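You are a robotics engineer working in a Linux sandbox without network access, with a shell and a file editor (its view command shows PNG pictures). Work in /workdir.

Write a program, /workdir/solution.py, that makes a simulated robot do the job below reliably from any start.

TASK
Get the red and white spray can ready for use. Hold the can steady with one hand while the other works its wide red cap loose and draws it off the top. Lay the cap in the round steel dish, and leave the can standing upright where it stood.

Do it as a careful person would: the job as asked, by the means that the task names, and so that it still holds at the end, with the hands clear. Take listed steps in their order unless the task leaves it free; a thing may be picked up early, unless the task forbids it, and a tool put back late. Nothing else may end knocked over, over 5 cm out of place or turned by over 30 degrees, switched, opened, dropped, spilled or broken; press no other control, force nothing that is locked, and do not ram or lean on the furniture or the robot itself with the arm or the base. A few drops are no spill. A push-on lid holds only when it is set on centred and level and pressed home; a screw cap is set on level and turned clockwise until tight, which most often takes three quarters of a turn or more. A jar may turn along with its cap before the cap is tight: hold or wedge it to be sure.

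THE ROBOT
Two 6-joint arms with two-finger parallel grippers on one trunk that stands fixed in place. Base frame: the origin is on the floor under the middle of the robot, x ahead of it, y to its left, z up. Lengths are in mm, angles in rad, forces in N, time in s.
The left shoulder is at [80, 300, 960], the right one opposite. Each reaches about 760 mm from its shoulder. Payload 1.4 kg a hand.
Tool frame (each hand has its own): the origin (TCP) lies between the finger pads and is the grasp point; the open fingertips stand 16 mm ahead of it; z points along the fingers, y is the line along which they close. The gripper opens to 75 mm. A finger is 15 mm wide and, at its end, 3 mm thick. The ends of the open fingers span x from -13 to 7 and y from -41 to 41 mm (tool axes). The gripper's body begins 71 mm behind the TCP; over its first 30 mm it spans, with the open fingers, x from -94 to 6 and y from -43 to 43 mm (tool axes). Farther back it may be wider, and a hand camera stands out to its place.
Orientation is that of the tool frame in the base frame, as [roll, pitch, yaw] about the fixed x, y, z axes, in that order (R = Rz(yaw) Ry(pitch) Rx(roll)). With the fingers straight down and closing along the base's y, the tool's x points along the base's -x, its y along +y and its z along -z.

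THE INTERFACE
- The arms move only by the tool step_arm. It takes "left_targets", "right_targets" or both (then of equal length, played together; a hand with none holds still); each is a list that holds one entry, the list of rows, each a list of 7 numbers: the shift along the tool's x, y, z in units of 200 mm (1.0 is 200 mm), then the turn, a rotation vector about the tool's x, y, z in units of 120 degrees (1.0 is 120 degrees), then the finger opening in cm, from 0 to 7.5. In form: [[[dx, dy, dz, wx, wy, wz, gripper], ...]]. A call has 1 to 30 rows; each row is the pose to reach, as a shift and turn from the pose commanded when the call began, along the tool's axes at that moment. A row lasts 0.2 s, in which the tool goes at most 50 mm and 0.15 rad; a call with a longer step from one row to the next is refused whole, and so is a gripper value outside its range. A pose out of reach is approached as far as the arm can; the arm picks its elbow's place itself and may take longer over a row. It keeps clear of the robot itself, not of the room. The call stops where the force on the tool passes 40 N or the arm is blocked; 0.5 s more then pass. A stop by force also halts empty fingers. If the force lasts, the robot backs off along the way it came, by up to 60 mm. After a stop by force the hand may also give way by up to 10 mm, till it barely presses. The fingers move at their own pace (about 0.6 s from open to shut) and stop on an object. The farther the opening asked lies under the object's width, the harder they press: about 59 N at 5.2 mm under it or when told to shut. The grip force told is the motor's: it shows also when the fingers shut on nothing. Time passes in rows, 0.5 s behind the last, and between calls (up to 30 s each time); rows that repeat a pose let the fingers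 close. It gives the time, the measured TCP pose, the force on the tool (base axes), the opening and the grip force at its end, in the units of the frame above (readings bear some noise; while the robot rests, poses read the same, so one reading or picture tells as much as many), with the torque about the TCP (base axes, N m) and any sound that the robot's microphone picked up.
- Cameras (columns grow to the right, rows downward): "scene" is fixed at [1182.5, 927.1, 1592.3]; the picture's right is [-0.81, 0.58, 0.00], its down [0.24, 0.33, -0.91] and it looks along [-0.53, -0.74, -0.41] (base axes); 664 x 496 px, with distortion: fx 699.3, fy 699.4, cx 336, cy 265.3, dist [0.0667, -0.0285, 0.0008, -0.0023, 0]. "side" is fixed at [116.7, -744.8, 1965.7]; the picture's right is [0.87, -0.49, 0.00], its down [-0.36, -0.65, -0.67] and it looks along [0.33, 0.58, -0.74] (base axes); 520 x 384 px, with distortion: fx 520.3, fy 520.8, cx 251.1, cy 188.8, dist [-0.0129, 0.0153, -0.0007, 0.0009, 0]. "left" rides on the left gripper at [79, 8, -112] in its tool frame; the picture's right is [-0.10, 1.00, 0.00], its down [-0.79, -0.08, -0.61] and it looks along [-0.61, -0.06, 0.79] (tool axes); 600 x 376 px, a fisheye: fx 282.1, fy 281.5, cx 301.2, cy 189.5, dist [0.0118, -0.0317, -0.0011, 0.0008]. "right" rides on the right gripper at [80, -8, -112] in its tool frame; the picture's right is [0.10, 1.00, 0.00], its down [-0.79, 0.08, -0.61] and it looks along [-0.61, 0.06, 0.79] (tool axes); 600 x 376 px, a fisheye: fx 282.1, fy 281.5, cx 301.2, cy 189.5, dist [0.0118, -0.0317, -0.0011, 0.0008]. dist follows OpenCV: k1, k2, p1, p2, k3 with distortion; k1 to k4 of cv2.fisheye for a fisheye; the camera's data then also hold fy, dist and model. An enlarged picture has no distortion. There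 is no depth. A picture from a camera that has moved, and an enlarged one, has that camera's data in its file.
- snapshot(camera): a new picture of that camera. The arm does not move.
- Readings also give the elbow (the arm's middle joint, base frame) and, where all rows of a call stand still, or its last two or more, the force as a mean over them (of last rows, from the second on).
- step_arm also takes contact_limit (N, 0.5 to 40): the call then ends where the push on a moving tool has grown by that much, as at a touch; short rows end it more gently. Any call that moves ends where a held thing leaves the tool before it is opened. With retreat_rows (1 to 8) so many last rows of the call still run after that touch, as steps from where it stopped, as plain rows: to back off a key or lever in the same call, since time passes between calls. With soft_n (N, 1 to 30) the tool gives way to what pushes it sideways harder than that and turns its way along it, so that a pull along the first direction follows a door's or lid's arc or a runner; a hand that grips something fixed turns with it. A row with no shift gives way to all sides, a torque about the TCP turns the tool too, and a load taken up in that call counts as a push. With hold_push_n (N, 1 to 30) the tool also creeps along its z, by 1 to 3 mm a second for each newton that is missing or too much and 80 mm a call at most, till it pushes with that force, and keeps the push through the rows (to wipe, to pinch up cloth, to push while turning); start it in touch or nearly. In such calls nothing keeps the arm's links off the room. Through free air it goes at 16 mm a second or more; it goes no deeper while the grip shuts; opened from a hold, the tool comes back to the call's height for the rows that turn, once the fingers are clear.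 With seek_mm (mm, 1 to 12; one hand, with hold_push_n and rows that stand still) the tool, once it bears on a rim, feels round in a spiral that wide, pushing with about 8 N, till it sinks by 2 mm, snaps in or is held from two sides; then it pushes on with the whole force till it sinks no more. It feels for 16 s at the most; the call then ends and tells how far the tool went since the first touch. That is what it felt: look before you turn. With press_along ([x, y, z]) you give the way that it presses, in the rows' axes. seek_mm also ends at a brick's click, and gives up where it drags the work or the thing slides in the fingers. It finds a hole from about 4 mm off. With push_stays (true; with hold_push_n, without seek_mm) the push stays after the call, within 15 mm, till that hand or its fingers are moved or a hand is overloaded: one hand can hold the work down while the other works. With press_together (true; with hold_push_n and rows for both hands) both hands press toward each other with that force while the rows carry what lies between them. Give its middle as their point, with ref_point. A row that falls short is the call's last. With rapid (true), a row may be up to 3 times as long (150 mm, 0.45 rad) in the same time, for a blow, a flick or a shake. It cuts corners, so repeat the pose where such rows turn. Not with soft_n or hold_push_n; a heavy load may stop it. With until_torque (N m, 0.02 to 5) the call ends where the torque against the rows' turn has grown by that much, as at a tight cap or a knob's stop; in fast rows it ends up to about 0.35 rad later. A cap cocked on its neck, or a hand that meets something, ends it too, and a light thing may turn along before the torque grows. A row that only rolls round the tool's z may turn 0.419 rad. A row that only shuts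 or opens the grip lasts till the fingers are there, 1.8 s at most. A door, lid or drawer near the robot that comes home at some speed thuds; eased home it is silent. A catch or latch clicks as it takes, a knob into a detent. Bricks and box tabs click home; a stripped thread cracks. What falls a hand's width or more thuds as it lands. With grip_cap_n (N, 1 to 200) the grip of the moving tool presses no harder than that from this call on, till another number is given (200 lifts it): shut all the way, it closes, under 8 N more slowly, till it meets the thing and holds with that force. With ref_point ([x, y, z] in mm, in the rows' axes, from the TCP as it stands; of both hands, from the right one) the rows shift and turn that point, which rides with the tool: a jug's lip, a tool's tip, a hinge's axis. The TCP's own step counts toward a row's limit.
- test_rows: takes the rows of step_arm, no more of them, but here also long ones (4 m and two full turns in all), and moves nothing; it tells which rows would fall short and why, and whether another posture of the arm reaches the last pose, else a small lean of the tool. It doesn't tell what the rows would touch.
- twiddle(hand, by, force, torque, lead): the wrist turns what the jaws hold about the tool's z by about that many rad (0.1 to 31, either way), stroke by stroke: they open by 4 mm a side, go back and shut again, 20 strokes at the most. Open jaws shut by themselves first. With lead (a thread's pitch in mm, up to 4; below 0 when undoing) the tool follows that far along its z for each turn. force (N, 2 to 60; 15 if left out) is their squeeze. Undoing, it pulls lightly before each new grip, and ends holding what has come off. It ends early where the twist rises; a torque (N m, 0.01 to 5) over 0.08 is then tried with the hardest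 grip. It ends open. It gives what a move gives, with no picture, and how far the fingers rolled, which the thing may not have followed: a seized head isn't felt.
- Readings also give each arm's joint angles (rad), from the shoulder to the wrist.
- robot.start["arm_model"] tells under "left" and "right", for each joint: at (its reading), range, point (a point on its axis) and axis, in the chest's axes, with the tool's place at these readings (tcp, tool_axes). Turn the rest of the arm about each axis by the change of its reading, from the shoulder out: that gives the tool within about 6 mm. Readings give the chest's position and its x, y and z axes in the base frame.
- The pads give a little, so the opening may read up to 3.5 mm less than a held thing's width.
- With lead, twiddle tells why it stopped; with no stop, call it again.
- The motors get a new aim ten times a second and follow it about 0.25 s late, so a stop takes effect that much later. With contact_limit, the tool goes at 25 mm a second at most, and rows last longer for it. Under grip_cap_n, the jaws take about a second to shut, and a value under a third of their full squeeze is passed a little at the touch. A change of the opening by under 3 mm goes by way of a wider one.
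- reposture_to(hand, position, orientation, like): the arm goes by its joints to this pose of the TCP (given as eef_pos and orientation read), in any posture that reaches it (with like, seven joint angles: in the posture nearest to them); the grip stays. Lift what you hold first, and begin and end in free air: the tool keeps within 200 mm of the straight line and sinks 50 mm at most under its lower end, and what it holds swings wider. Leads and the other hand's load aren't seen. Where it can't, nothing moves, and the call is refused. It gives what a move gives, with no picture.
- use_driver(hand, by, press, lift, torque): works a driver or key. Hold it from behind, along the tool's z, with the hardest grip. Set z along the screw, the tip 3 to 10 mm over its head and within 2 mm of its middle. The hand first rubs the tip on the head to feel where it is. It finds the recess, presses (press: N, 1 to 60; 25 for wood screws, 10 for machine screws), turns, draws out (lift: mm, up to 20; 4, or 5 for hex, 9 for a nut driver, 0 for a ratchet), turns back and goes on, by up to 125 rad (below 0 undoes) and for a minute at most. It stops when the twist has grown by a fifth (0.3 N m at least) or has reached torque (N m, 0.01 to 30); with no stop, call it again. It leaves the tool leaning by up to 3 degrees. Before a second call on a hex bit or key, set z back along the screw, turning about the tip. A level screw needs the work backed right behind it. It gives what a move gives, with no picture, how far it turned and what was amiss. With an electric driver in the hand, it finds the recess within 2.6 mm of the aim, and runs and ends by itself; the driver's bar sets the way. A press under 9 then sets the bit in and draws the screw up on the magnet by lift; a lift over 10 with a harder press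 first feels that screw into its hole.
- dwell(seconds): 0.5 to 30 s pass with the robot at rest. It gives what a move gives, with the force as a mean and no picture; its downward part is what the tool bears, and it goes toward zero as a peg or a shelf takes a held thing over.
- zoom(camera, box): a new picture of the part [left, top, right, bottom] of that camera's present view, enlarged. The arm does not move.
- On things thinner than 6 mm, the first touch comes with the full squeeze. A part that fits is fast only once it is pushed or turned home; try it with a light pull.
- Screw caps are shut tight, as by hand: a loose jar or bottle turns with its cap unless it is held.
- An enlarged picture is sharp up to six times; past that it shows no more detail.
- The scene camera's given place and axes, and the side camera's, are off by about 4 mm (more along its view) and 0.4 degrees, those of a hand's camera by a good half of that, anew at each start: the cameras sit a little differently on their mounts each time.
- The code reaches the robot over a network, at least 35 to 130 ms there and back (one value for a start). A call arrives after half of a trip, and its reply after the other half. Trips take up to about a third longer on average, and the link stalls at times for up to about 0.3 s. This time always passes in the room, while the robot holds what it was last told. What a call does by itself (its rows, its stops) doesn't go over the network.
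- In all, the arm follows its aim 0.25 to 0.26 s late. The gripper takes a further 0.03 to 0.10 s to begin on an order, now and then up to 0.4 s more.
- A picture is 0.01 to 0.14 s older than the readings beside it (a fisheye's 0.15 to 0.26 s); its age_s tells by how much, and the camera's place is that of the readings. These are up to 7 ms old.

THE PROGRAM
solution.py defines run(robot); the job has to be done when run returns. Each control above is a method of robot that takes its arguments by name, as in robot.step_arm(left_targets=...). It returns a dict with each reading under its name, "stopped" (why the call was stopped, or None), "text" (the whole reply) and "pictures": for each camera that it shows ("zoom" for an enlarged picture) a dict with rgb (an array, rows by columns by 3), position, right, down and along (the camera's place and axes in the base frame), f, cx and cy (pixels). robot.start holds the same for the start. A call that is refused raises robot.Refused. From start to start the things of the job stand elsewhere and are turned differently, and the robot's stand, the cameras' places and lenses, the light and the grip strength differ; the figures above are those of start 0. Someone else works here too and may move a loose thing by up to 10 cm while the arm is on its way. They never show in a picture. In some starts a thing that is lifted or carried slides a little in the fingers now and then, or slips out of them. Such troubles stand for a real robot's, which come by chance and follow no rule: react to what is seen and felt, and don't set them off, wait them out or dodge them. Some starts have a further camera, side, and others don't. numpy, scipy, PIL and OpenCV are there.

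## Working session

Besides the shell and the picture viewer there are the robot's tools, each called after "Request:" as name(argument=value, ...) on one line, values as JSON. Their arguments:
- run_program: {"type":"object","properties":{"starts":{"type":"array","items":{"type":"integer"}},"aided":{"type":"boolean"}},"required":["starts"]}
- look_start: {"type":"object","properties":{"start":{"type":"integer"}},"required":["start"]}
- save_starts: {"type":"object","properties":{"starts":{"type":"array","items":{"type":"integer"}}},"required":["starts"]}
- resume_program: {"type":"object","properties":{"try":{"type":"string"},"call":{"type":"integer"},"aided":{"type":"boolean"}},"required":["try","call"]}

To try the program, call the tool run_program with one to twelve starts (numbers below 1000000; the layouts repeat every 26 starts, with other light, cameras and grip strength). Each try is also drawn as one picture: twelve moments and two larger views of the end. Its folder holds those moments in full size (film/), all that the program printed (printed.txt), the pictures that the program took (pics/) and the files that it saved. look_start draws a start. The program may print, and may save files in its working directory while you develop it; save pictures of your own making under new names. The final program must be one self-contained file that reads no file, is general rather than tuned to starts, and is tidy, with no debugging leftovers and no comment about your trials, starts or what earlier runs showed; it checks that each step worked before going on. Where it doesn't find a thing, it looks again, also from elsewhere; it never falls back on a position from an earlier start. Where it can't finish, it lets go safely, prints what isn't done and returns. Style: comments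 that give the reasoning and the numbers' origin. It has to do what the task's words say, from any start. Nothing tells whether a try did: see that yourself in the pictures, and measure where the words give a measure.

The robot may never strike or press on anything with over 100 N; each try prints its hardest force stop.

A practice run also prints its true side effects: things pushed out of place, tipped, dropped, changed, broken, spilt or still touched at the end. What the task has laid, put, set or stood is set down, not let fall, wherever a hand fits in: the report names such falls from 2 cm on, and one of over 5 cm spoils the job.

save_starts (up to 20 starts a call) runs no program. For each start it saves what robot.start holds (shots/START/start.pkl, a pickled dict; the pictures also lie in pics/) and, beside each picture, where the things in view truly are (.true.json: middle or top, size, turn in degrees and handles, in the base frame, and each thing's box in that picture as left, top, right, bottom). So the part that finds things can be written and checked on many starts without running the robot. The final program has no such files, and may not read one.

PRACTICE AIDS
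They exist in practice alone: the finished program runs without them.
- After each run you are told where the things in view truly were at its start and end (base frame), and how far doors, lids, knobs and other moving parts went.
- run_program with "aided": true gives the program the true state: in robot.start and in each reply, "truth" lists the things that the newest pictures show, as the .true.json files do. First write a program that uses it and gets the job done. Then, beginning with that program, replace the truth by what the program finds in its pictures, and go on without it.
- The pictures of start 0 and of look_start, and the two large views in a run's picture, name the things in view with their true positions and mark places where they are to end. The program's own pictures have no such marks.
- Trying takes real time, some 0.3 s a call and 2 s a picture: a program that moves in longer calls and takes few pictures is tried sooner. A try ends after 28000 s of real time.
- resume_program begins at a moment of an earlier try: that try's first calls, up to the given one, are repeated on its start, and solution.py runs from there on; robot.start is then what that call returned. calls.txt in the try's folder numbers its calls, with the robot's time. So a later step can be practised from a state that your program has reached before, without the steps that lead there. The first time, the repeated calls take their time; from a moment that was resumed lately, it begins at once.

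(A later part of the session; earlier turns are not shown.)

View /workdir/pics/mont0.png

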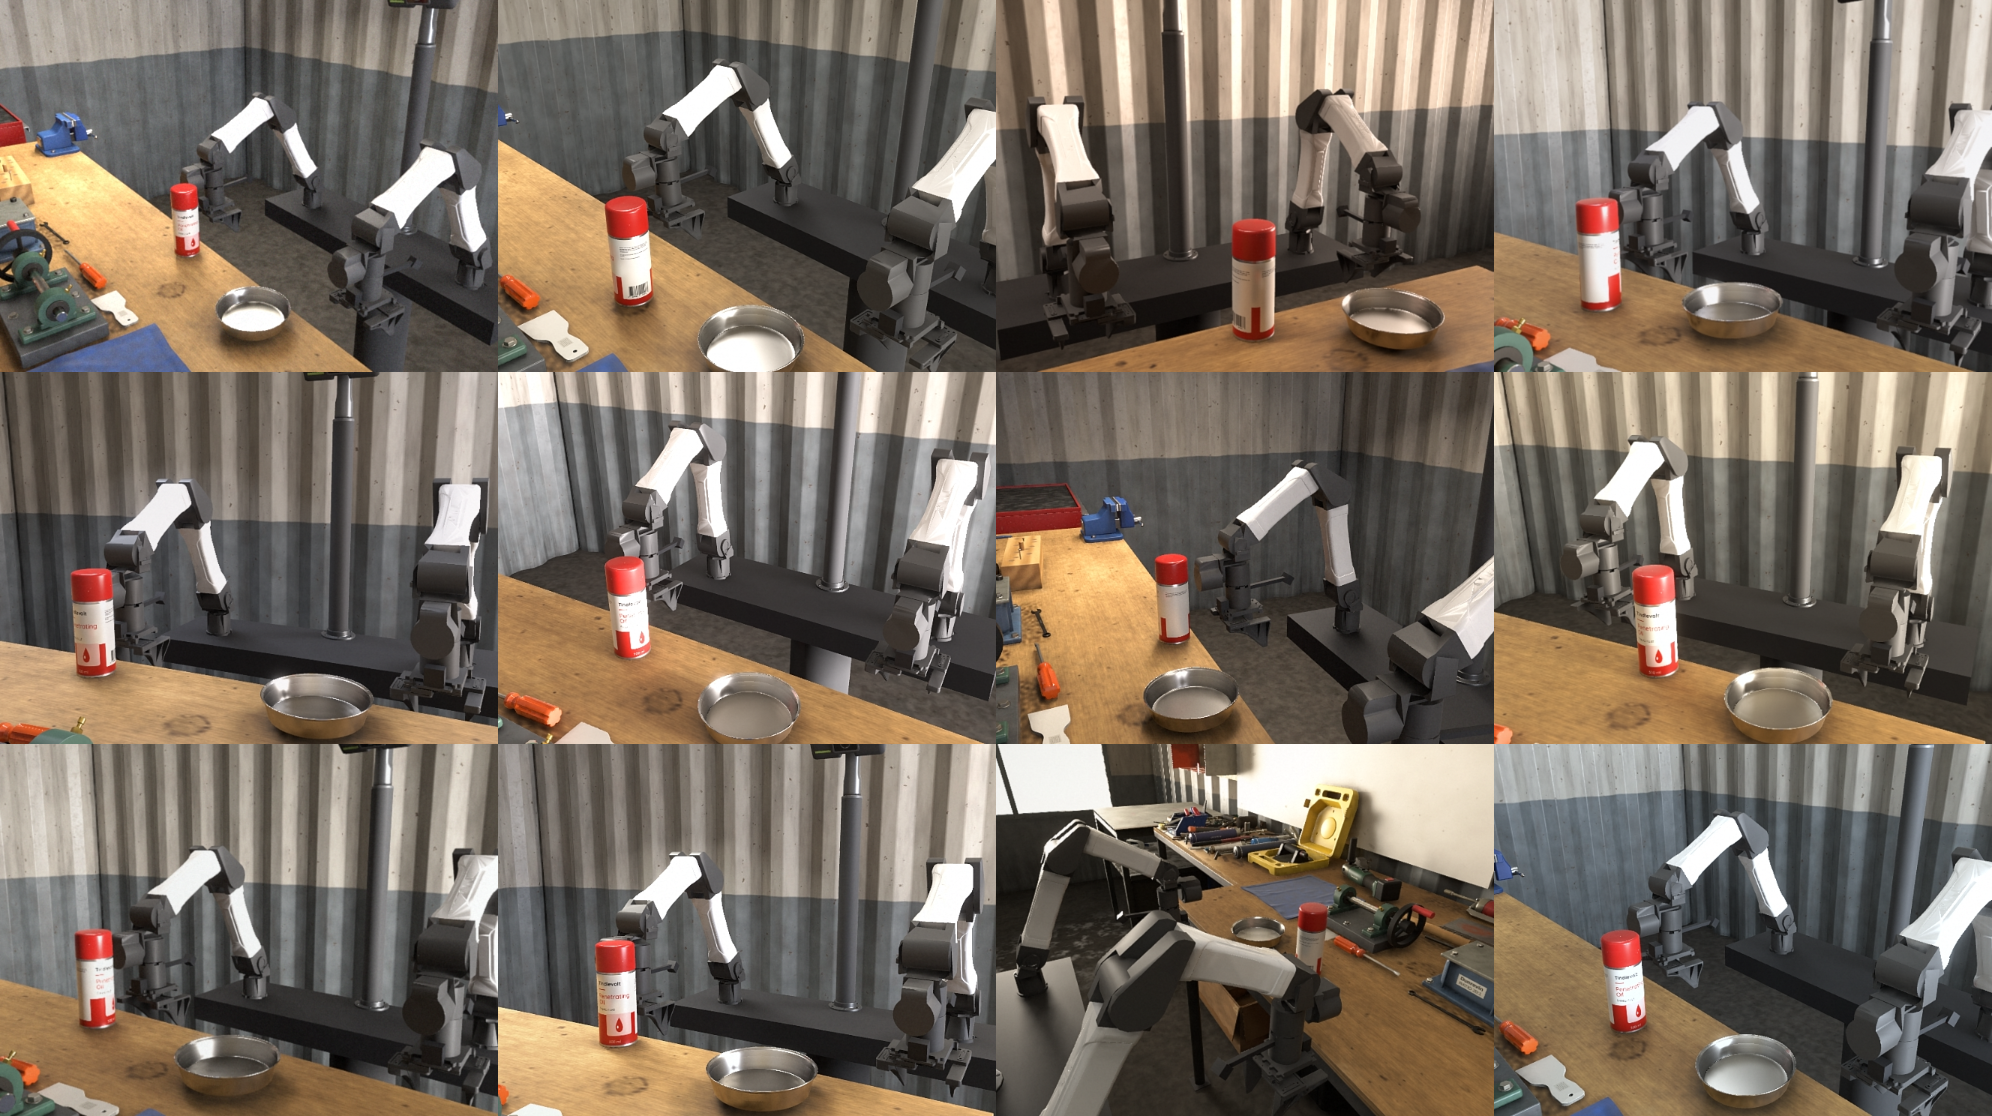

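View /workdir/pics/mont12.png

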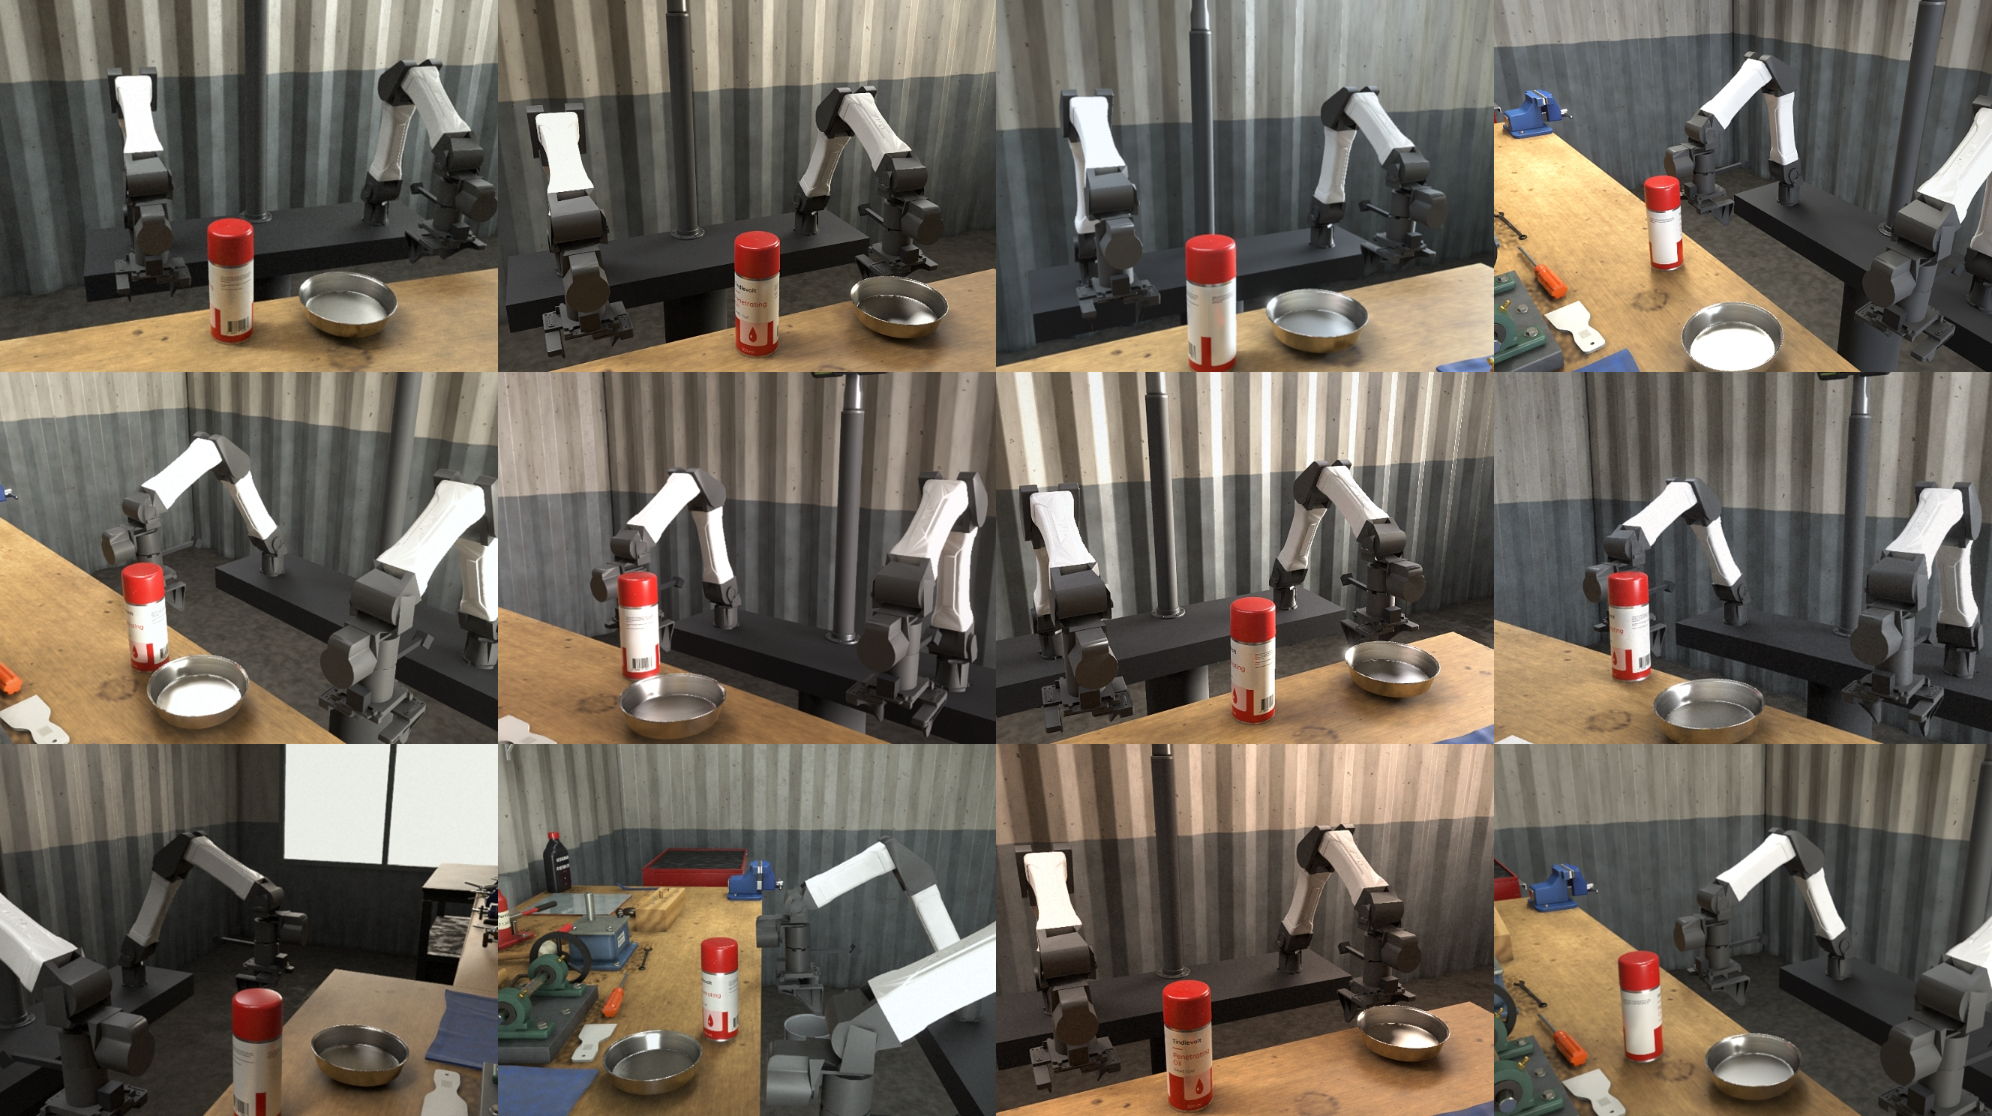

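View /workdir/pics/mont24.png

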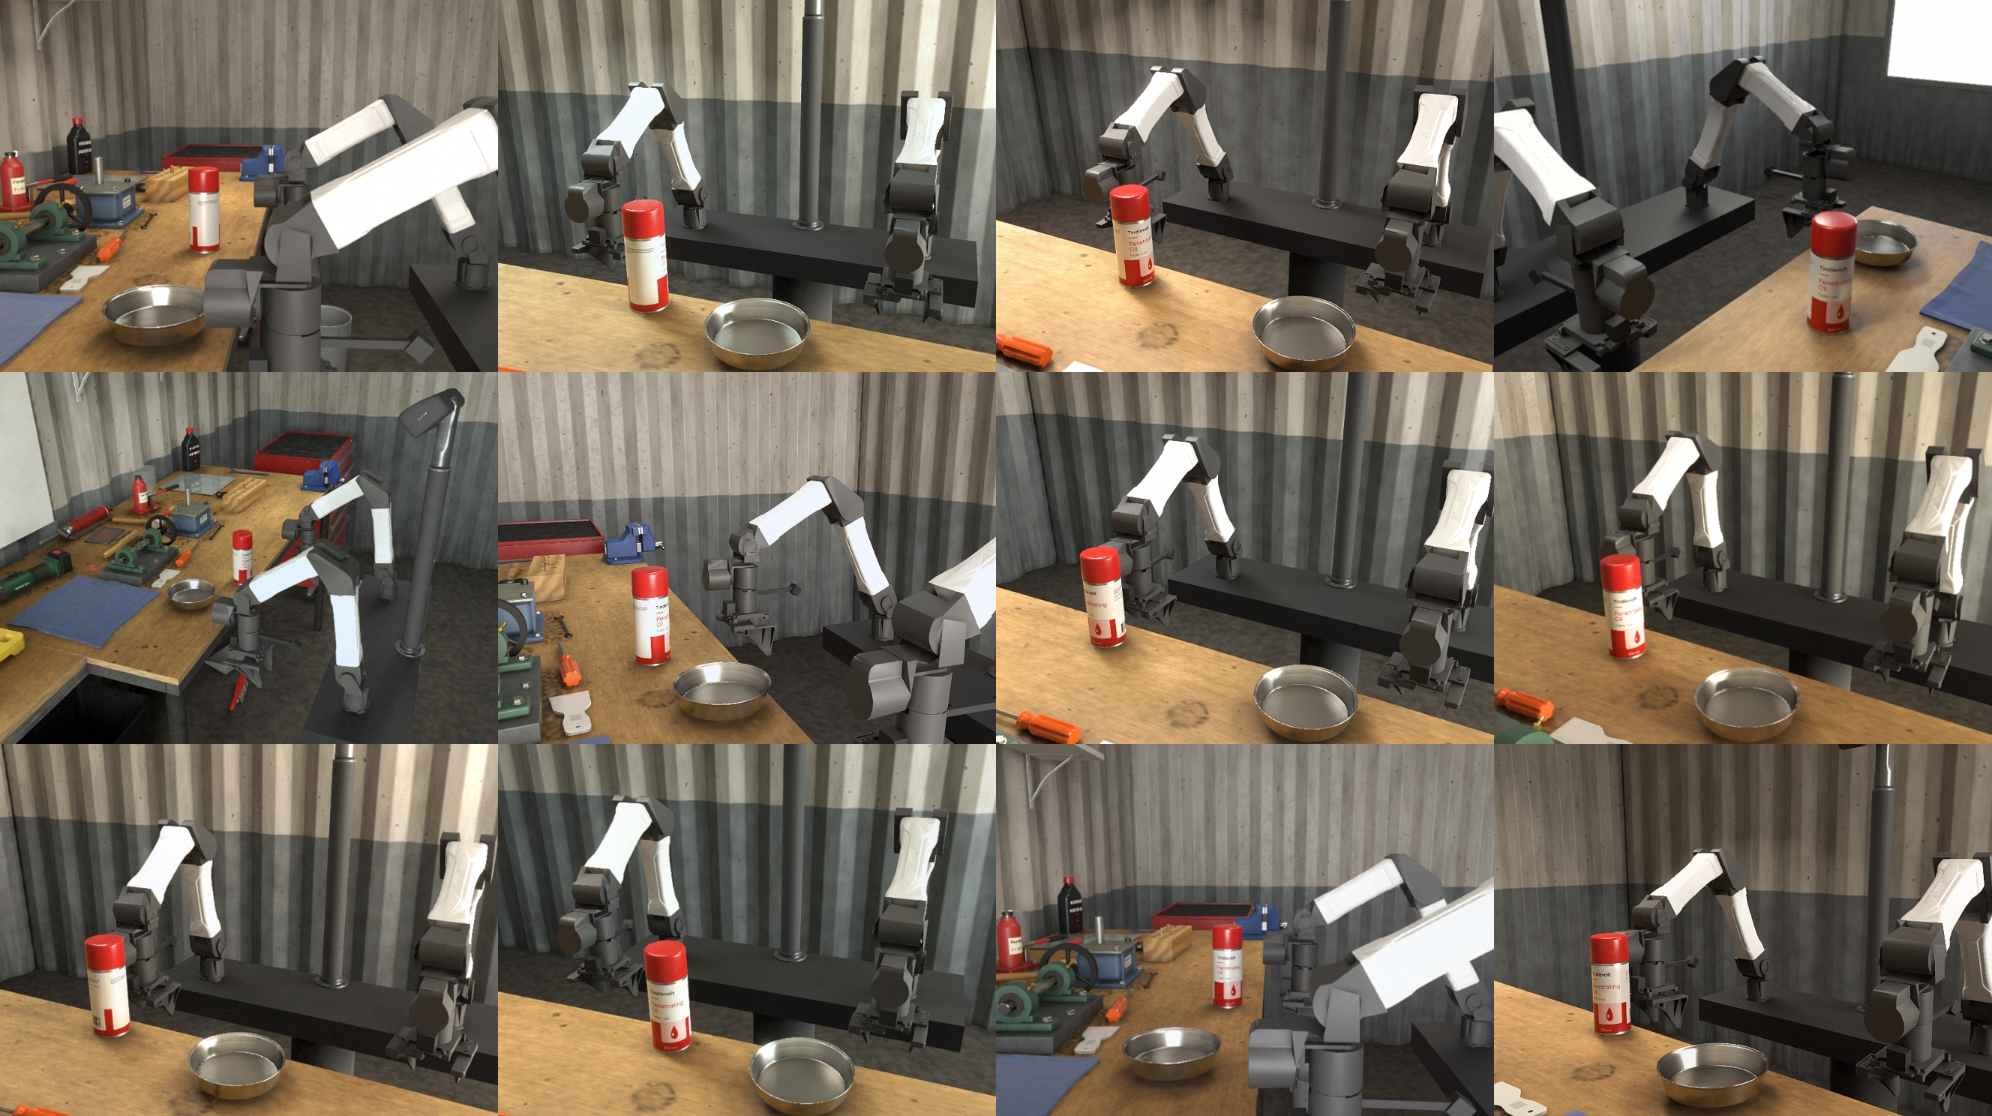

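```bash
cd /workdir; cat > survey2.py <<'E'
import pickle, json, numpy as np, cv2, os, sys
ims=[]
for i in range(40):
    s=pickle.load(open(f'shots/{i}/start.pkl','rb'))
    p=s['pictures']['side']
    print(i,p['position'],p['f'],p['rgb'].shape, s['pictures']['left']['f'], s['pictures']['left']['rgb'].shape)
    ims.append(cv2.resize(p['rgb'],(390,288)))
for k in range(0,40,20):
    sub=ims[k:k+20]
    m=np.vstack([np.hstack(sub[r*5:r*5+5]) for r in range(4)])
    cv2.imwrite(f'pics/smont{k}.png',m[:,:,::-1])
E
python3 survey2.py; python3 -c "
import cv2, scipy, numpy; print(cv2.__version__, scipy.__version__, numpy.__version__)
import matplotlib"
```

```text
0 [ 116.7 -744.8 1965.7] 520.3 (384, 520, 3) 282.1 (376, 600, 3)
1 [ 222.8 -569.9 1672.2] 381.0 (384, 520, 3) 282.1 (376, 600, 3)
2 [-171.8 -594.4 1958.2] 520.3 (384, 520, 3) 282.1 (376, 600, 3)
3 [  23.6 -524.4 1549.7] 393.9 (384, 520, 3) 282.1 (376, 600, 3)
4 [ 464.5  550.6 1755.4] 420.9 (384, 520, 3) 282.1 (376, 600, 3)
5 [ 120.4 -642.6 2089.6] 520.3 (384, 520, 3) 282.1 (376, 600, 3)
6 [ -62.7 -380.5 1684.8] 520.3 (384, 520, 3) 282.1 (376, 600, 3)
7 [ -12.9 -598.7 1520.7] 377.5 (384, 520, 3) 282.1 (376, 600, 3)
8 [-140.6 -640.8 1897.9] 520.3 (384, 520, 3) 282.1 (376, 600, 3)
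9 [ 447.9 -622.7 1708.6] 520.3 (384, 520, 3) 282.1 (376, 600, 3)
10 [  -7.6  539.7 2046.2] 520.3 (384, 520, 3) 282.1 (376, 600, 3)
11 [ 181.8 -575.8 1644.3] 391.4 (384, 520, 3) 282.1 (376, 600, 3)
12 [1086.8  278.9 1647.1] 520.3 (384, 520, 3) 282.1 (376, 600, 3)
13 [  15.3 -526.1 1561.5] 396.2 (384, 520, 3) 282.1 (376, 600, 3)
14 [1166.8  132.6 1633.4] 520.3 (384, 520, 3) 282.1 (376, 600, 3)
15 [ -55.4 -600.1 2033.8] 520.3 (384, 520, 3) 282.1 (376, 600, 3)
16 [ 221.8  827.6 1929.8] 520.3 (384, 520, 3) 282.1 (376, 600, 3)
17 [ 137.  -776.5 1991.7] 520.3 (384, 520, 3) 282.1 (376, 600, 3)
18 [ 981.3  801.9 1884.7] 520.3 (384, 520, 3) 282.1 (376, 600, 3)
19 [ 321.9 -449.7 1815.3] 520.3 (384, 520, 3) 282.1 (376, 600, 3)
20 [ 965.7  408.1 1804.3] 520.3 (384, 520, 3) 282.1 (376, 600, 3)
21 [  60.9  568.1 2065.1] 520.3 (384, 520, 3) 282.1 (376, 600, 3)
22 [ 776.1  479.6 1770.4] 430.7 (384, 520, 3) 282.1 (376, 600, 3)
23 [ 222.2  604.5 1634.1] 355.4 (384, 520, 3) 282.1 (376, 600, 3)
24 [ 6.000e-01 -8.043e+02  1.840e+03] 520.3 (384, 520, 3) 282.1 (376, 600, 3)
25 [  38.7  783.9 1881.2] 520.3 (384, 520, 3) 282.1 (376, 600, 3)
26 [ 127.9 -506.  1668.2] 376.9 (384, 520, 3) 282.1 (376, 600, 3)
27 [ 192.4  663.  2066.5] 520.3 (384, 520, 3) 282.1 (376, 600, 3)
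28 [  81.  -383.6 1787.9] 520.3 (384, 520, 3) 282.1 (376, 600, 3)
29 [ 142.2 -746.5 1980.3] 520.3 (384, 520, 3) 282.1 (376, 600, 3)
30 [ 473.8  578.4 1731.7] 422.6 (384, 520, 3) 282.1 (376, 600, 3)
31 [ 192.1 -445.6 1805.3] 520.3 (384, 520, 3) 282.1 (376, 600, 3)
32 [ 214.6  525.8 1752.7] 335.5 (384, 520, 3) 282.1 (376, 600, 3)
33 [  49.8  304.1 1809.5] 520.3 (384, 520, 3) 282.1 (376, 600, 3)
34 [  -8.3 -508.3 1557.9] 426.4 (384, 520, 3) 282.1 (376, 600, 3)
35 [1096.6  261.4 1745.1] 471.4 (384, 520, 3) 282.1 (376, 600, 3)
36 [ 712.9  679.6 1609. ] 520.3 (384, 520, 3) 282.1 (376, 600, 3)
37 [  68.3 -913.1 1753.1] 520.3 (384, 520, 3) 282.1 (376, 600, 3)
38 [ 864.1  523.1 1677.2] 520.3 (384, 520, 3) 282.1 (376, 600, 3)
39 [ 111.4 -569.  1607.6] 394.2 (384, 520, 3) 282.1 (376, 600, 3)
4.12.0 1.16.1 2.3.5Traceback (most recent call last):
  File "<string>", line 3, in <module>
    import matplotlib
ModuleNotFoundError: No module named 'matplotlib'
```

View /workdir/pics/smont0.png

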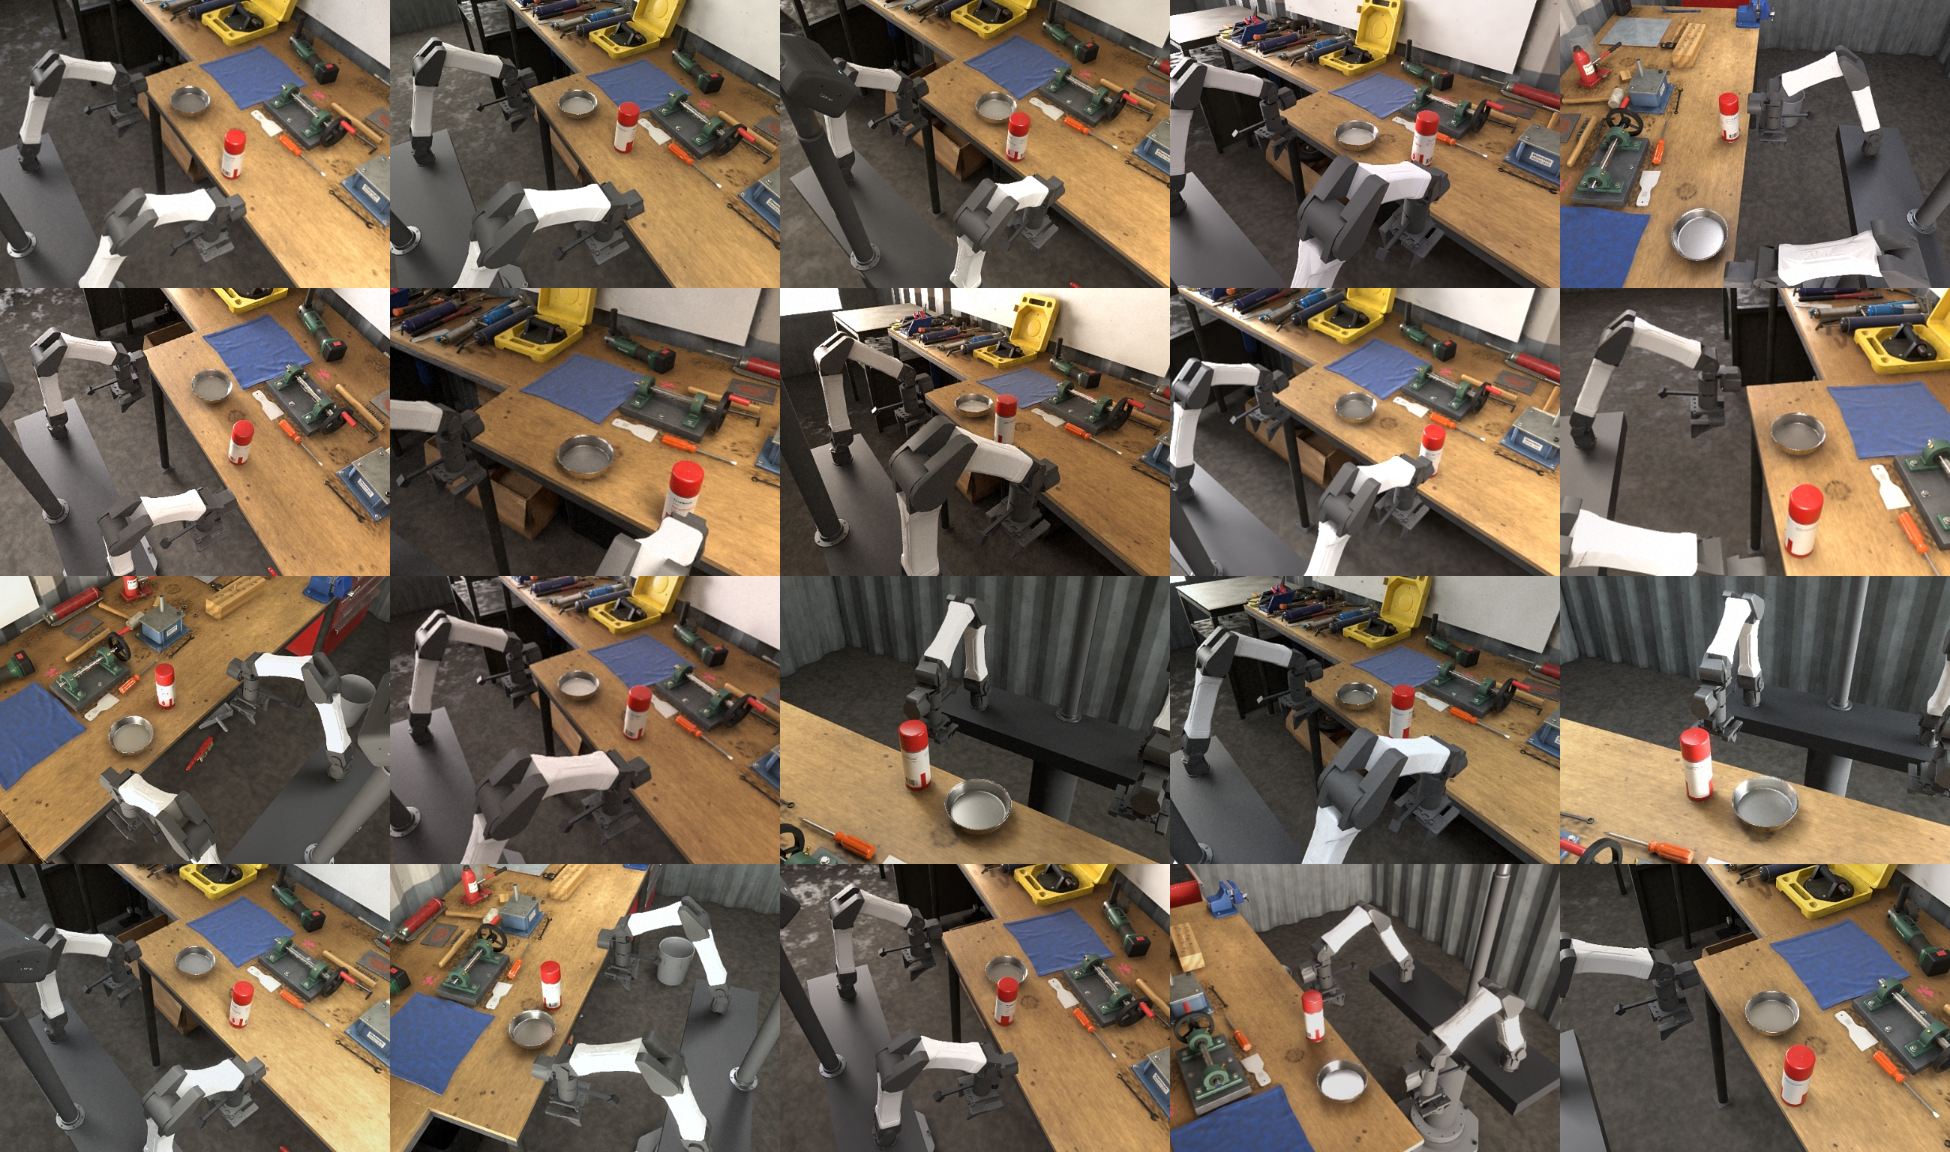

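```bash
mkdir -p /workdir/dev; cd /workdir/dev; cat > kin.py <<'E'
import numpy as np, pickle, json
from scipy.spatial.transform import Rotation as Rot
from scipy.optimize import least_squares
class Arm:
    def __init__(s, start, side):
        m=start['arm_model'][side]; s.side=side
        s.at=np.array(m['at']); s.rng=np.array(m['range']); s.pt=np.array(m['point']); s.ax=np.array(m['axis'])
        s.tcp=np.array(m['tcp']); s.R0=np.array(m['tool_axes']).T
        s.chest=np.array(start['chest position'])
        s.idx=[0,1,3,4,5,6]
    def fk(s,q):
        R=np.eye(3); t=np.zeros(3)
        for i in s.idx:
            a=s.ax[i]/np.linalg.norm(s.ax[i])
            Ri=Rot.from_rotvec(a*(q[i]-s.at[i])).as_matrix()
            t=t+R@(s.pt[i]-Ri@s.pt[i]); R=R@Ri
        return R@s.tcp+t+s.chest, R@s.R0
    def ik(s,p,R,q0=None):
        q=np.array(s.at if q0 is None else q0,float)
        def f(x):
            q[s.idx]=x; pp,RR=s.fk(q)
            return np.r_[pp-p, 300*Rot.from_matrix(RR@R.T).as_rotvec()]
        r=least_squares(f,np.clip(q[s.idx],s.rng[s.idx,0]+1e-3,s.rng[s.idx,1]-1e-3),bounds=(s.rng[s.idx,0],s.rng[s.idx,1]))
        q[s.idx]=r.x
        return q.copy(), np.linalg.norm(r.fun)
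def hand_R(az,pitch,roll=0):
    z=np.array([np.cos(az)*np.cos(pitch),np.sin(az)*np.cos(pitch),-np.sin(pitch)])
    y=np.array([-np.sin(az),np.cos(az),0]); x=np.cross(y,z)
    return np.c_[x,y,z]@Rot.from_rotvec([0,0,roll]).as_matrix()
def truth(i):
    d={}
    for c in ('scene','side'):
        for x in json.load(open(f'/workdir/shots/{i}/pics/000_{c}.true.json'))['things']: d[x['name']]=x
    return d
def start(i): return pickle.load(open(f'/workdir/shots/{i}/start.pkl','rb'))
E
cat > r1.py <<'E'
from kin import *
for i in range(26):
    s=start(i); t=truth(i)
    c=np.array(t['lid']['centre']); d=np.array(t['steel parts dish']['centre'])
    L=np.array([60,300]); R=np.array([60,-300])
    print(i,'hand x',s['left_eef_pos'][0],'can',c[:2],'dL %.0f dR %.0f'%(np.linalg.norm(c[:2]-L)-20,np.linalg.norm(c[:2]-R)-20),'dish',d[:2],'dL %.0f dR %.0f'%(np.linalg.norm(d[:2]-L)-20,np.linalg.norm(d[:2]-R)-20),'sep %.0f'%np.linalg.norm(c[:2]-d[:2]), [ (k,v.get('centre')) for k,v in t.items() if k not in('lid','steel parts dish','parts dish','penetrating oil can')])
E
python3 r1.py
```

```text
0 hand x 397.5 can [ 635. -134.] dL 700 dR 578 dish [675. 209.] dL 602 dR 778 sep 345 []
1 hand x 395.7 can [684. -67.] dL 704 dR 646 dish [645. 185.] dL 576 dR 740 sep 255 [('orange flat screwdriver', [830.0, -252.0, 953.0])]
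2 hand x 306.4 can [520. -81.] dL 577 dR 489 dish [618. 107.] dL 570 dR 671 sep 212 []
3 hand x 396.8 can [ 676. -162.] dL 750 dR 611 dish [613.  65.] dL 581 dR 643 sep 236 []
4 hand x 397.9 can [ 591. -250.] dL 745 dR 513 dish [625. 156.] dL 563 dR 706 sep 407 []
5 hand x 306.2 can [ 565. -143.] dL 652 dR 509 dish [627. 146.] dL 568 dR 701 sep 296 []
6 hand x 306.9 can [ 524. -246.] dL 697 dR 447 dish [570.  34.] dL 555 dR 590 sep 284 []
7 hand x 305.6 can [522. -40.] dL 554 dR 510 dish [567. 197.] dL 497 dR 690 sep 241 []
8 hand x 397.2 can [ 607. -279.] dL 777 dR 527 dish [662.  73.] dL 623 dR 688 sep 356 [('orange flat screwdriver', [830.0, -252.0, 953.0])]
9 hand x 397.3 can [ 620. -186.] dL 721 dR 551 dish [687. 134.] dL 629 dR 743 sep 327 []
10 hand x 397.4 can [663. -79.] dL 692 dR 622 dish [635. 119.] dL 583 dR 691 sep 200 [('black combination spanner', [826.0, -334.0, 942.0])]
11 hand x 397.6 can [ 658. -119.] dL 710 dR 605 dish [617. 156.] dL 555 dR 700 sep 278 [('orange flat screwdriver', [830.0, -252.0, 953.0])]
12 hand x 305.7 can [ 550. -197.] dL 678 dR 481 dish [562. -16.] dL 573 dR 557 sep 181 []
13 hand x 397.6 can [588. -67.] dL 623 dR 557 dish [613. 168.] dL 549 dR 704 sep 236 []
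14 hand x 308.8 can [ 597. -222.] dL 729 dR 523 dish [595. -56.] dL 623 dR 568 sep 166 []
15 hand x 304.2 can [568. -92.] dL 622 dR 529 dish [612. 197.] dL 542 dR 723 sep 292 []
16 hand x 397.2 can [624. -28.] dL 632 dR 606 dish [631. 122.] dL 578 dR 690 sep 150 []
17 hand x 307.2 can [536. -84.] dL 592 dR 503 dish [620.  85.] dL 580 dR 660 sep 189 []
18 hand x 396.9 can [601. -96.] dL 650 dR 558 dish [631. 147.] dL 571 dR 705 sep 245 [('orange flat screwdriver', [830.0, -252.0, 953.0])]
19 hand x 397.7 can [621. -98.] dL 668 dR 576 dish [688. 132.] dL 630 dR 742 sep 240 []
20 hand x 397.8 can [ 649. -210.] dL 759 dR 576 dish [744. -34.] dL 741 dR 714 sep 200 []
21 hand x 393.7 can [603. -39.] dL 620 dR 582 dish [695. 106.] dL 644 dR 734 sep 172 []
22 hand x 396.3 can [ 613. -160.] dL 699 dR 550 dish [618. 214.] dL 545 dR 739 sep 374 []
23 hand x 397.4 can [720. -77.] dL 740 dR 677 dish [611.  95.] dL 568 dR 658 sep 204 []
24 hand x 397.5 can [ 637. -246.] dL 774 dR 560 dish [633. 151.] dL 572 dR 709 sep 397 [('orange flat screwdriver', [830.0, -252.0, 953.0])]
25 hand x 398.1 can [627. -90.] dL 668 dR 585 dish [688. 126.] dL 632 dR 739 sep 224 []
```

```bash
cd /workdir/dev; cat > base0.py <<'E'
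import numpy as np, cv2, pickle
from scipy.spatial.transform import Rotation as Rot
def hand_R(az,pitch,roll=0):
    z=np.array([np.cos(az)*np.cos(pitch),np.sin(az)*np.cos(pitch),-np.sin(pitch)])
    y=np.array([-np.sin(az),np.cos(az),0]); x=np.cross(y,z)
    return np.c_[x,y,z]@Rot.from_rotvec([0,0,roll]).as_matrix()
D=np.pi/180
def angles(R):
    z=R[:,2]; az=np.arctan2(z[1],z[0]); p=-np.arcsin(z[2]); M=hand_R(az,p).T@R
    return np.array([az,p,np.arctan2(M[1,0],M[0,0])])/D
class Bot:
    def __init__(s,robot):
        s.r=robot; s.last=robot.start; s.grip={'left':7.5,'right':7.5}; s.n=0
    def pose(s,h):
        return np.array(s.last[h+'_eef_pos'],float), Rot.from_euler('xyz',s.last[h+'_orientation']).as_matrix()
    def show(s,tag,hands=('left','right')):
        for h in hands:
            p,R=s.pose(h)
            print('%-10s t=%.1f %s p'%(tag,s.last['time'],h[0]),np.round(p,1),'ang',np.round(angles(R),1),'F',s.last[h+'_ft_force'],'T',s.last[h+'_torque'],'w',s.last[h+'_width'],s.last[h+'_grasp_force'],'q',s.last[h+'_joint angles'],s.last['stopped'])
    def rows(s,h,p,R,n,hold=0):
        p0,R0=s.pose(h)
        d=R0.T@(np.array(p)-p0); w=Rot.from_matrix(R0.T@R).as_rotvec()
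        rows=[list(d*k/n/200)+list(w*k/n/(120*D))+[s.grip[h]] for k in range(1,n+1)]
        return [rows+[rows[-1]]*hold]
    def move(s,targets,step=30,hold=1,**kw):
        n=1
        for h,(p,R) in targets.items():
            p0,R0=s.pose(h)
            n=max(n,int(np.ceil(np.linalg.norm(np.array(p)-p0)/step)),int(np.ceil(Rot.from_matrix(R0.T@R).magnitude()/(0.004*step))))
        s.last=s.r.step_arm(**{h+'_targets':s.rows(h,p,R,n,hold) for h,(p,R) in targets.items()},**kw)
        return s.last
    def keep(s,name,rep=None):
        rep=rep or s.last
        pickle.dump({k:v for k,v in rep.items()},open('%s.pkl'%name,'wb'))
E
cat base0.py > ../solution.py; cat >> ../solution.py <<'E'
def run(robot):
    b=Bot(robot); b.show('start')
    x=b.pose('left')[0][0]
    b.move({'left':([x-20,300,1060],hand_R(0,60*D)),'right':([x-20,-300,1060],hand_R(0,60*D))}); b.show('up')
    print(b.last['text']); print(list(b.last['pictures']))
    b.move({'left':([x+30,300,1100],hand_R(0,0*D)),'right':([x+30,-300,1100],hand_R(0,0*D))}); b.show('up')
    b.move({'left':([x+30,300,1100],hand_R(0,0*D)),'right':([x+30,-300,1100],hand_R(0,0*D))}); b.show('up')
    b.keep('a')
    for cam in ('scene','side'):
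        r=robot.snapshot(camera=cam); p=r['pictures'][cam]
        print(r['text'])
        for h in ('left','right'):
            v=b.pose(h)[0]+[-70,0,0]-p['position']
            u=p['cx']+p['f']*(v@p['right'])/(v@p['along']); w=p['cy']+p['f']*(v@p['down'])/(v@p['along'])
            e=170*p['f']/(v@p['along'])
            try:
                z=robot.zoom(camera=cam,box=[int(u-e),int(w-e),int(u+e),int(w+e)])
                print(z['text'],{k:(v if k!='rgb' else v.shape) for k,v in z['pictures']['zoom'].items()})
                b.keep('z_%s_%s'%(cam,h),z)
            except robot.Refused as e: print('refused',e)
    print(robot.test_rows(right_targets=[[[0,0,3,0,0,0,7.5]]])['text'])
E
```

```text
(no output)
```

Request:
run_program(starts=[36], aided=true)

```text
start 36: the program ran to its end; ended at 7 s after 10 calls; force stops 0; side effects: none; picture: runs/003_start36/film.png
truly, at the start (base frame, mm): penetrating oil can middle [663.0, -79.0, 1021.0], turned -169.0 degrees; parts dish top [635.0, 119.0, 954.0], turned 169.0 degrees; steel parts dish middle [635.0, 119.0, 961.0], turned 169.0 degrees; lid middle [663.0, -79.0, 1093.0], turned -169.0 degrees; black combination spanner middle [826.0, -334.0, 942.0], turned -84.0 degrees
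truly, at the end (base frame, mm): penetrating oil can middle [663.0, -79.0, 1021.0], turned -169.0 degrees; parts dish top [635.0, 119.0, 954.0], turned 169.0 degrees; steel parts dish middle [635.0, 119.0, 961.0], turned 169.0 degrees; lid middle [663.0, -79.0, 1093.0], turned -169.0 degrees; black combination spanner middle [826.0, -334.0, 942.0], turned -84.0 degrees
301.7 1053.5] ang [ 0.3 60.8  0.4] F [-0.4, -0.4, -2.0] T [-0.02, 0.02, 0.0] w 75.0 0.0 q [-0.009, -0.103, 0.0, 1.663, 1.07, 1.566, -0.005] None
time: 2.0
left_eef_pos: [377.1, 299.5, 1056.0]
left_orientation: [3.138, 0.513, 3.14]
left_ft_force: [3.8, -0.8, 1.7]
left_torque: [0.03, 0.04, 0.05]
left_width: 75.0
left_grasp_force: 0.1
left_joint angles: [0.003, -0.099, 0.0, 1.653, 1.075, 1.574, 0.002]
left_elbow: [54.2, 299.8, 1223.1]
right_eef_pos: [376.5, -301.7, 1053.5]
right_orientation: [3.138, 0.509, 3.14]
right_ft_force: [-0.4, -0.4, -2.0]
right_torque: [-0.02, 0.02, 0.0]
right_width: 75.0
right_grasp_force: 0.0
right_joint angles: [-0.009, -0.103, 0.0, 1.663, 1.07, 1.566, -0.005]
right_elbow: [53.0, -300.0, 1223.2]
left joints allow a turn about the tool's z of: [2.094, -2.094]
right joints allow a turn about the tool's z of: [2.094, -2.094]
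chest position: [0.1, -0.1, 959.9]
chest axes: [[1.0, 0.0, 0.0], [0.0, 1.0, 0.0], [0.0, 0.0, 1.0]]
[]
up         t=4.7 l p [ 427.5  299.6 1107.2] ang [-0.2 -0.6 -0.2] F [1.2, -1.5, 2.6] T [-0.05, 0.04, 0.04] w 75.0 0.0 q [-0.003, -0.572, 0.0, 2.515, -0.382, 1.564, 0.003] None
up         t=4.7 r p [ 426.6 -299.4 1110.4] ang [ 0.1 -1.2  0.2] F [-1.9, 0.3, 2.5] T [0.0, 0.06, -0.03] w 75.0 0.2 q [0.0, -0.581, 0.0, 2.517, -0.387, 1.569, 0.003] None
up         t=5.7 l p [ 426.8  300.2 1100.1] ang [ 0.2 -0.1 -0.3] F [0.4, 0.6, 2.8] T [0.02, 0.13, -0.03] w 75.0 0.1 q [0.0, -0.572, 0.0, 2.536, -0.396, 1.573, 0.003] None
up         t=5.7 r p [ 427.6 -299.3 1100.7] ang [-0.2 -0.1 -0.1] F [0.2, -1.8, 2.4] T [0.01, 0.05, 0.04] w 75.0 0.0 q [0.005, -0.569, 0.0, 2.532, -0.394, 1.58, -0.002] None
taken
2.39 times; it has an f, cx and cy of its own {'position': array([ 498.3, -837.9, 1291. ]), 'right': array([ 0.9971, -0.0762,  0.    ]), 'down': array([-0.0099, -0.1291, -0.9916]), 'along': array([ 0.0756,  0.9887, -0.1295]), 'f': 1670.6, 'cx': 664.4, 'cy': 186.8, 'age_s': 0.098, 'rgb': (498, 664, 3)}
refused -113 is not a number from 0 to 664
taken
refused 569 is not a number from 0 to 520
2.49 times; it has an f, cx and cy of its own {'position': array([ 712.9,  679.6, 1609. ]), 'right': array([-0.9625,  0.2712,  0.    ]), 'down': array([ 0.1564,  0.5552, -0.8169]), 'along': array([-0.2216, -0.7863, -0.5768]), 'f': 1293.1, 'cx': 174.4, 'cy': 401.9, 'age_s': 0.064, 'rgb': (385, 520, 3)}
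right hand would fall short: row 1 (row 1: the arm is stretched; short by 225.0 mm and 0.0 rad; no clear posture reaches the last pose from here)
```

```bash
cd /workdir/runs/003_start36; ls -R | head -50; cat calls.txt | cut -c1-200; cat printed.txt | head -3
```

```text
.:
a.pkl
calls.txt
film
film.png
pics
printed.txt
solution.py
z_scene_left.pkl
z_side_right.pkl

./film:
00_0s.png
01_0s.png
02_6s.png
03_6s.png
04_6s.png
05_6s.png
06_6s.png
07_6s.png
08_6s.png
09_6s.png
10_7s.png
11_7s.png

./pics:
000_left.json
000_left.png
000_right.json
000_right.png
000_scene.json
000_scene.png
000_side.json
000_side.png
005_scene.json
005_scene.png
006_zoom.json
006_zoom.png
007_side.json
007_side.png
008_zoom.json
008_zoom.png
1 2.0 s step_arm
2 4.7 s step_arm
3 5.7 s step_arm
4 5.8 s snapshot
5 6.0 s zoom
6 6.2 s snapshot
7 6.5 s zoom
8 6.6 s test_rows
start      t=0.0 l p [397.4 299.2 885.2] ang [61.5 89.5 62.2] F [-0.4, -0.2, -0.4] T [0.01, 0.03, -0.01] w 75.0 0.1 q [0.007, 0.464, 0.0, 1.63, 1.044, 1.578, -0.005] None
start      t=0.0 r p [ 398.4 -300.7  884.5] ang [52.7 89.5 52.8] F [0.0, -0.3, 1.0] T [0.01, 0.0, 0.01] w 75.0 0.2 q [-0.005, 0.468, 0.0, 1.628, 1.04, 1.564, -0.003] None
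up         t=2.0 l p [ 377.1  299.5 1056. ] ang [ 0.3 60.6  0.4] F [3.8, -0.8, 1.7] T [0.03, 0.04, 0.05] w 75.0 0.1 q [0.003, -0.099, 0.0, 1.653, 1.075, 1.574, 0.002] None
```

View /workdir/runs/003_start36/film.png

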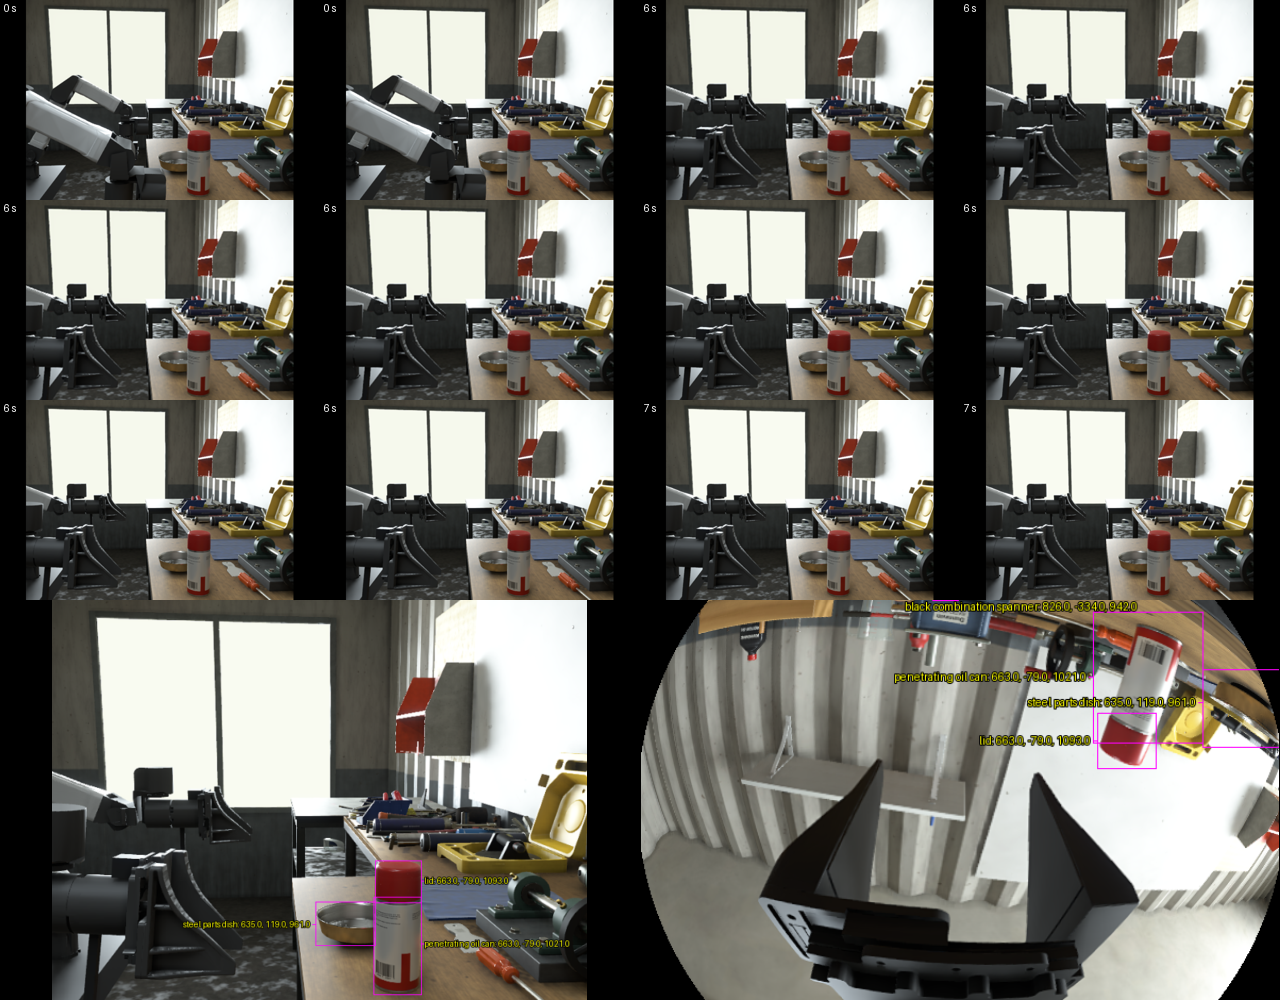

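```bash
cd /workdir/runs/003_start36; cat > /workdir/dev/grid.py <<'E'
import pickle, numpy as np, cv2, sys
from scipy.spatial.transform import Rotation as Rot
z=pickle.load(open('z_scene_left.pkl','rb')); a=pickle.load(open('a.pkl','rb'))
p=z['pictures']['zoom']; im=cv2.resize(p['rgb'][:,:,::-1],None,fx=2,fy=2,interpolation=cv2.INTER_CUBIC)
im=(255*(im/255.)**0.55).astype(np.uint8)
P=np.array(a['left_eef_pos']); R=Rot.from_euler('xyz',a['left_orientation']).as_matrix()
def pr(t):
    v=P+R@np.array(t,float)-p['position']; return (int(2*(p['cx']+p['f']*(v@p['right'])/(v@p['along']))),int(2*(p['cy']+p['f']*(v@p['down'])/(v@p['along']))))
for x in range(-140,121,20):
    for zz in range(-240,41,20):
        cv2.circle(im,pr([x,0,zz]),2,(0,255,0) if x and zz else (0,0,255),-1)
cv2.circle(im,pr([79,8,-112]),5,(255,0,255),1)
cv2.imwrite('/workdir/pics/g.png',im)
print(a.get('truth'))
E
python3 /workdir/dev/grid.py
```

```text
[{'name': 'penetrating oil can', 'centre': [663.0, -79.0, 1021.0], 'size': [66.0, 66.0, 162.0], 'yaw': -169.0, 'tilt': 0, 'foot_top_z': [940.0, 1101.0]}, {'name': 'parts dish', 'top': [635.0, 119.0, 954.0], 'size': [94.0, 94.0], 'yaw': 169.0}, {'name': 'steel parts dish', 'centre': [635.0, 119.0, 961.0], 'size': [150.0, 146.0, 42.0], 'yaw': 169.0, 'tilt': 0, 'foot_top_z': [940.0, 982.0]}, {'name': 'lid', 'centre': [663.0, -79.0, 1093.0], 'size': [66.0, 66.0, 46.0], 'yaw': -169.0, 'tilt': 0, 'foot_top_z': [1070.0, 1116.0]}, {'name': 'black combination spanner', 'centre': [826.0, -334.0, 942.0], 'size': [166.0, 22.0, 5.0], 'yaw': -84.0, 'tilt': 0, 'foot_top_z': [940.0, 945.0]}]
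```

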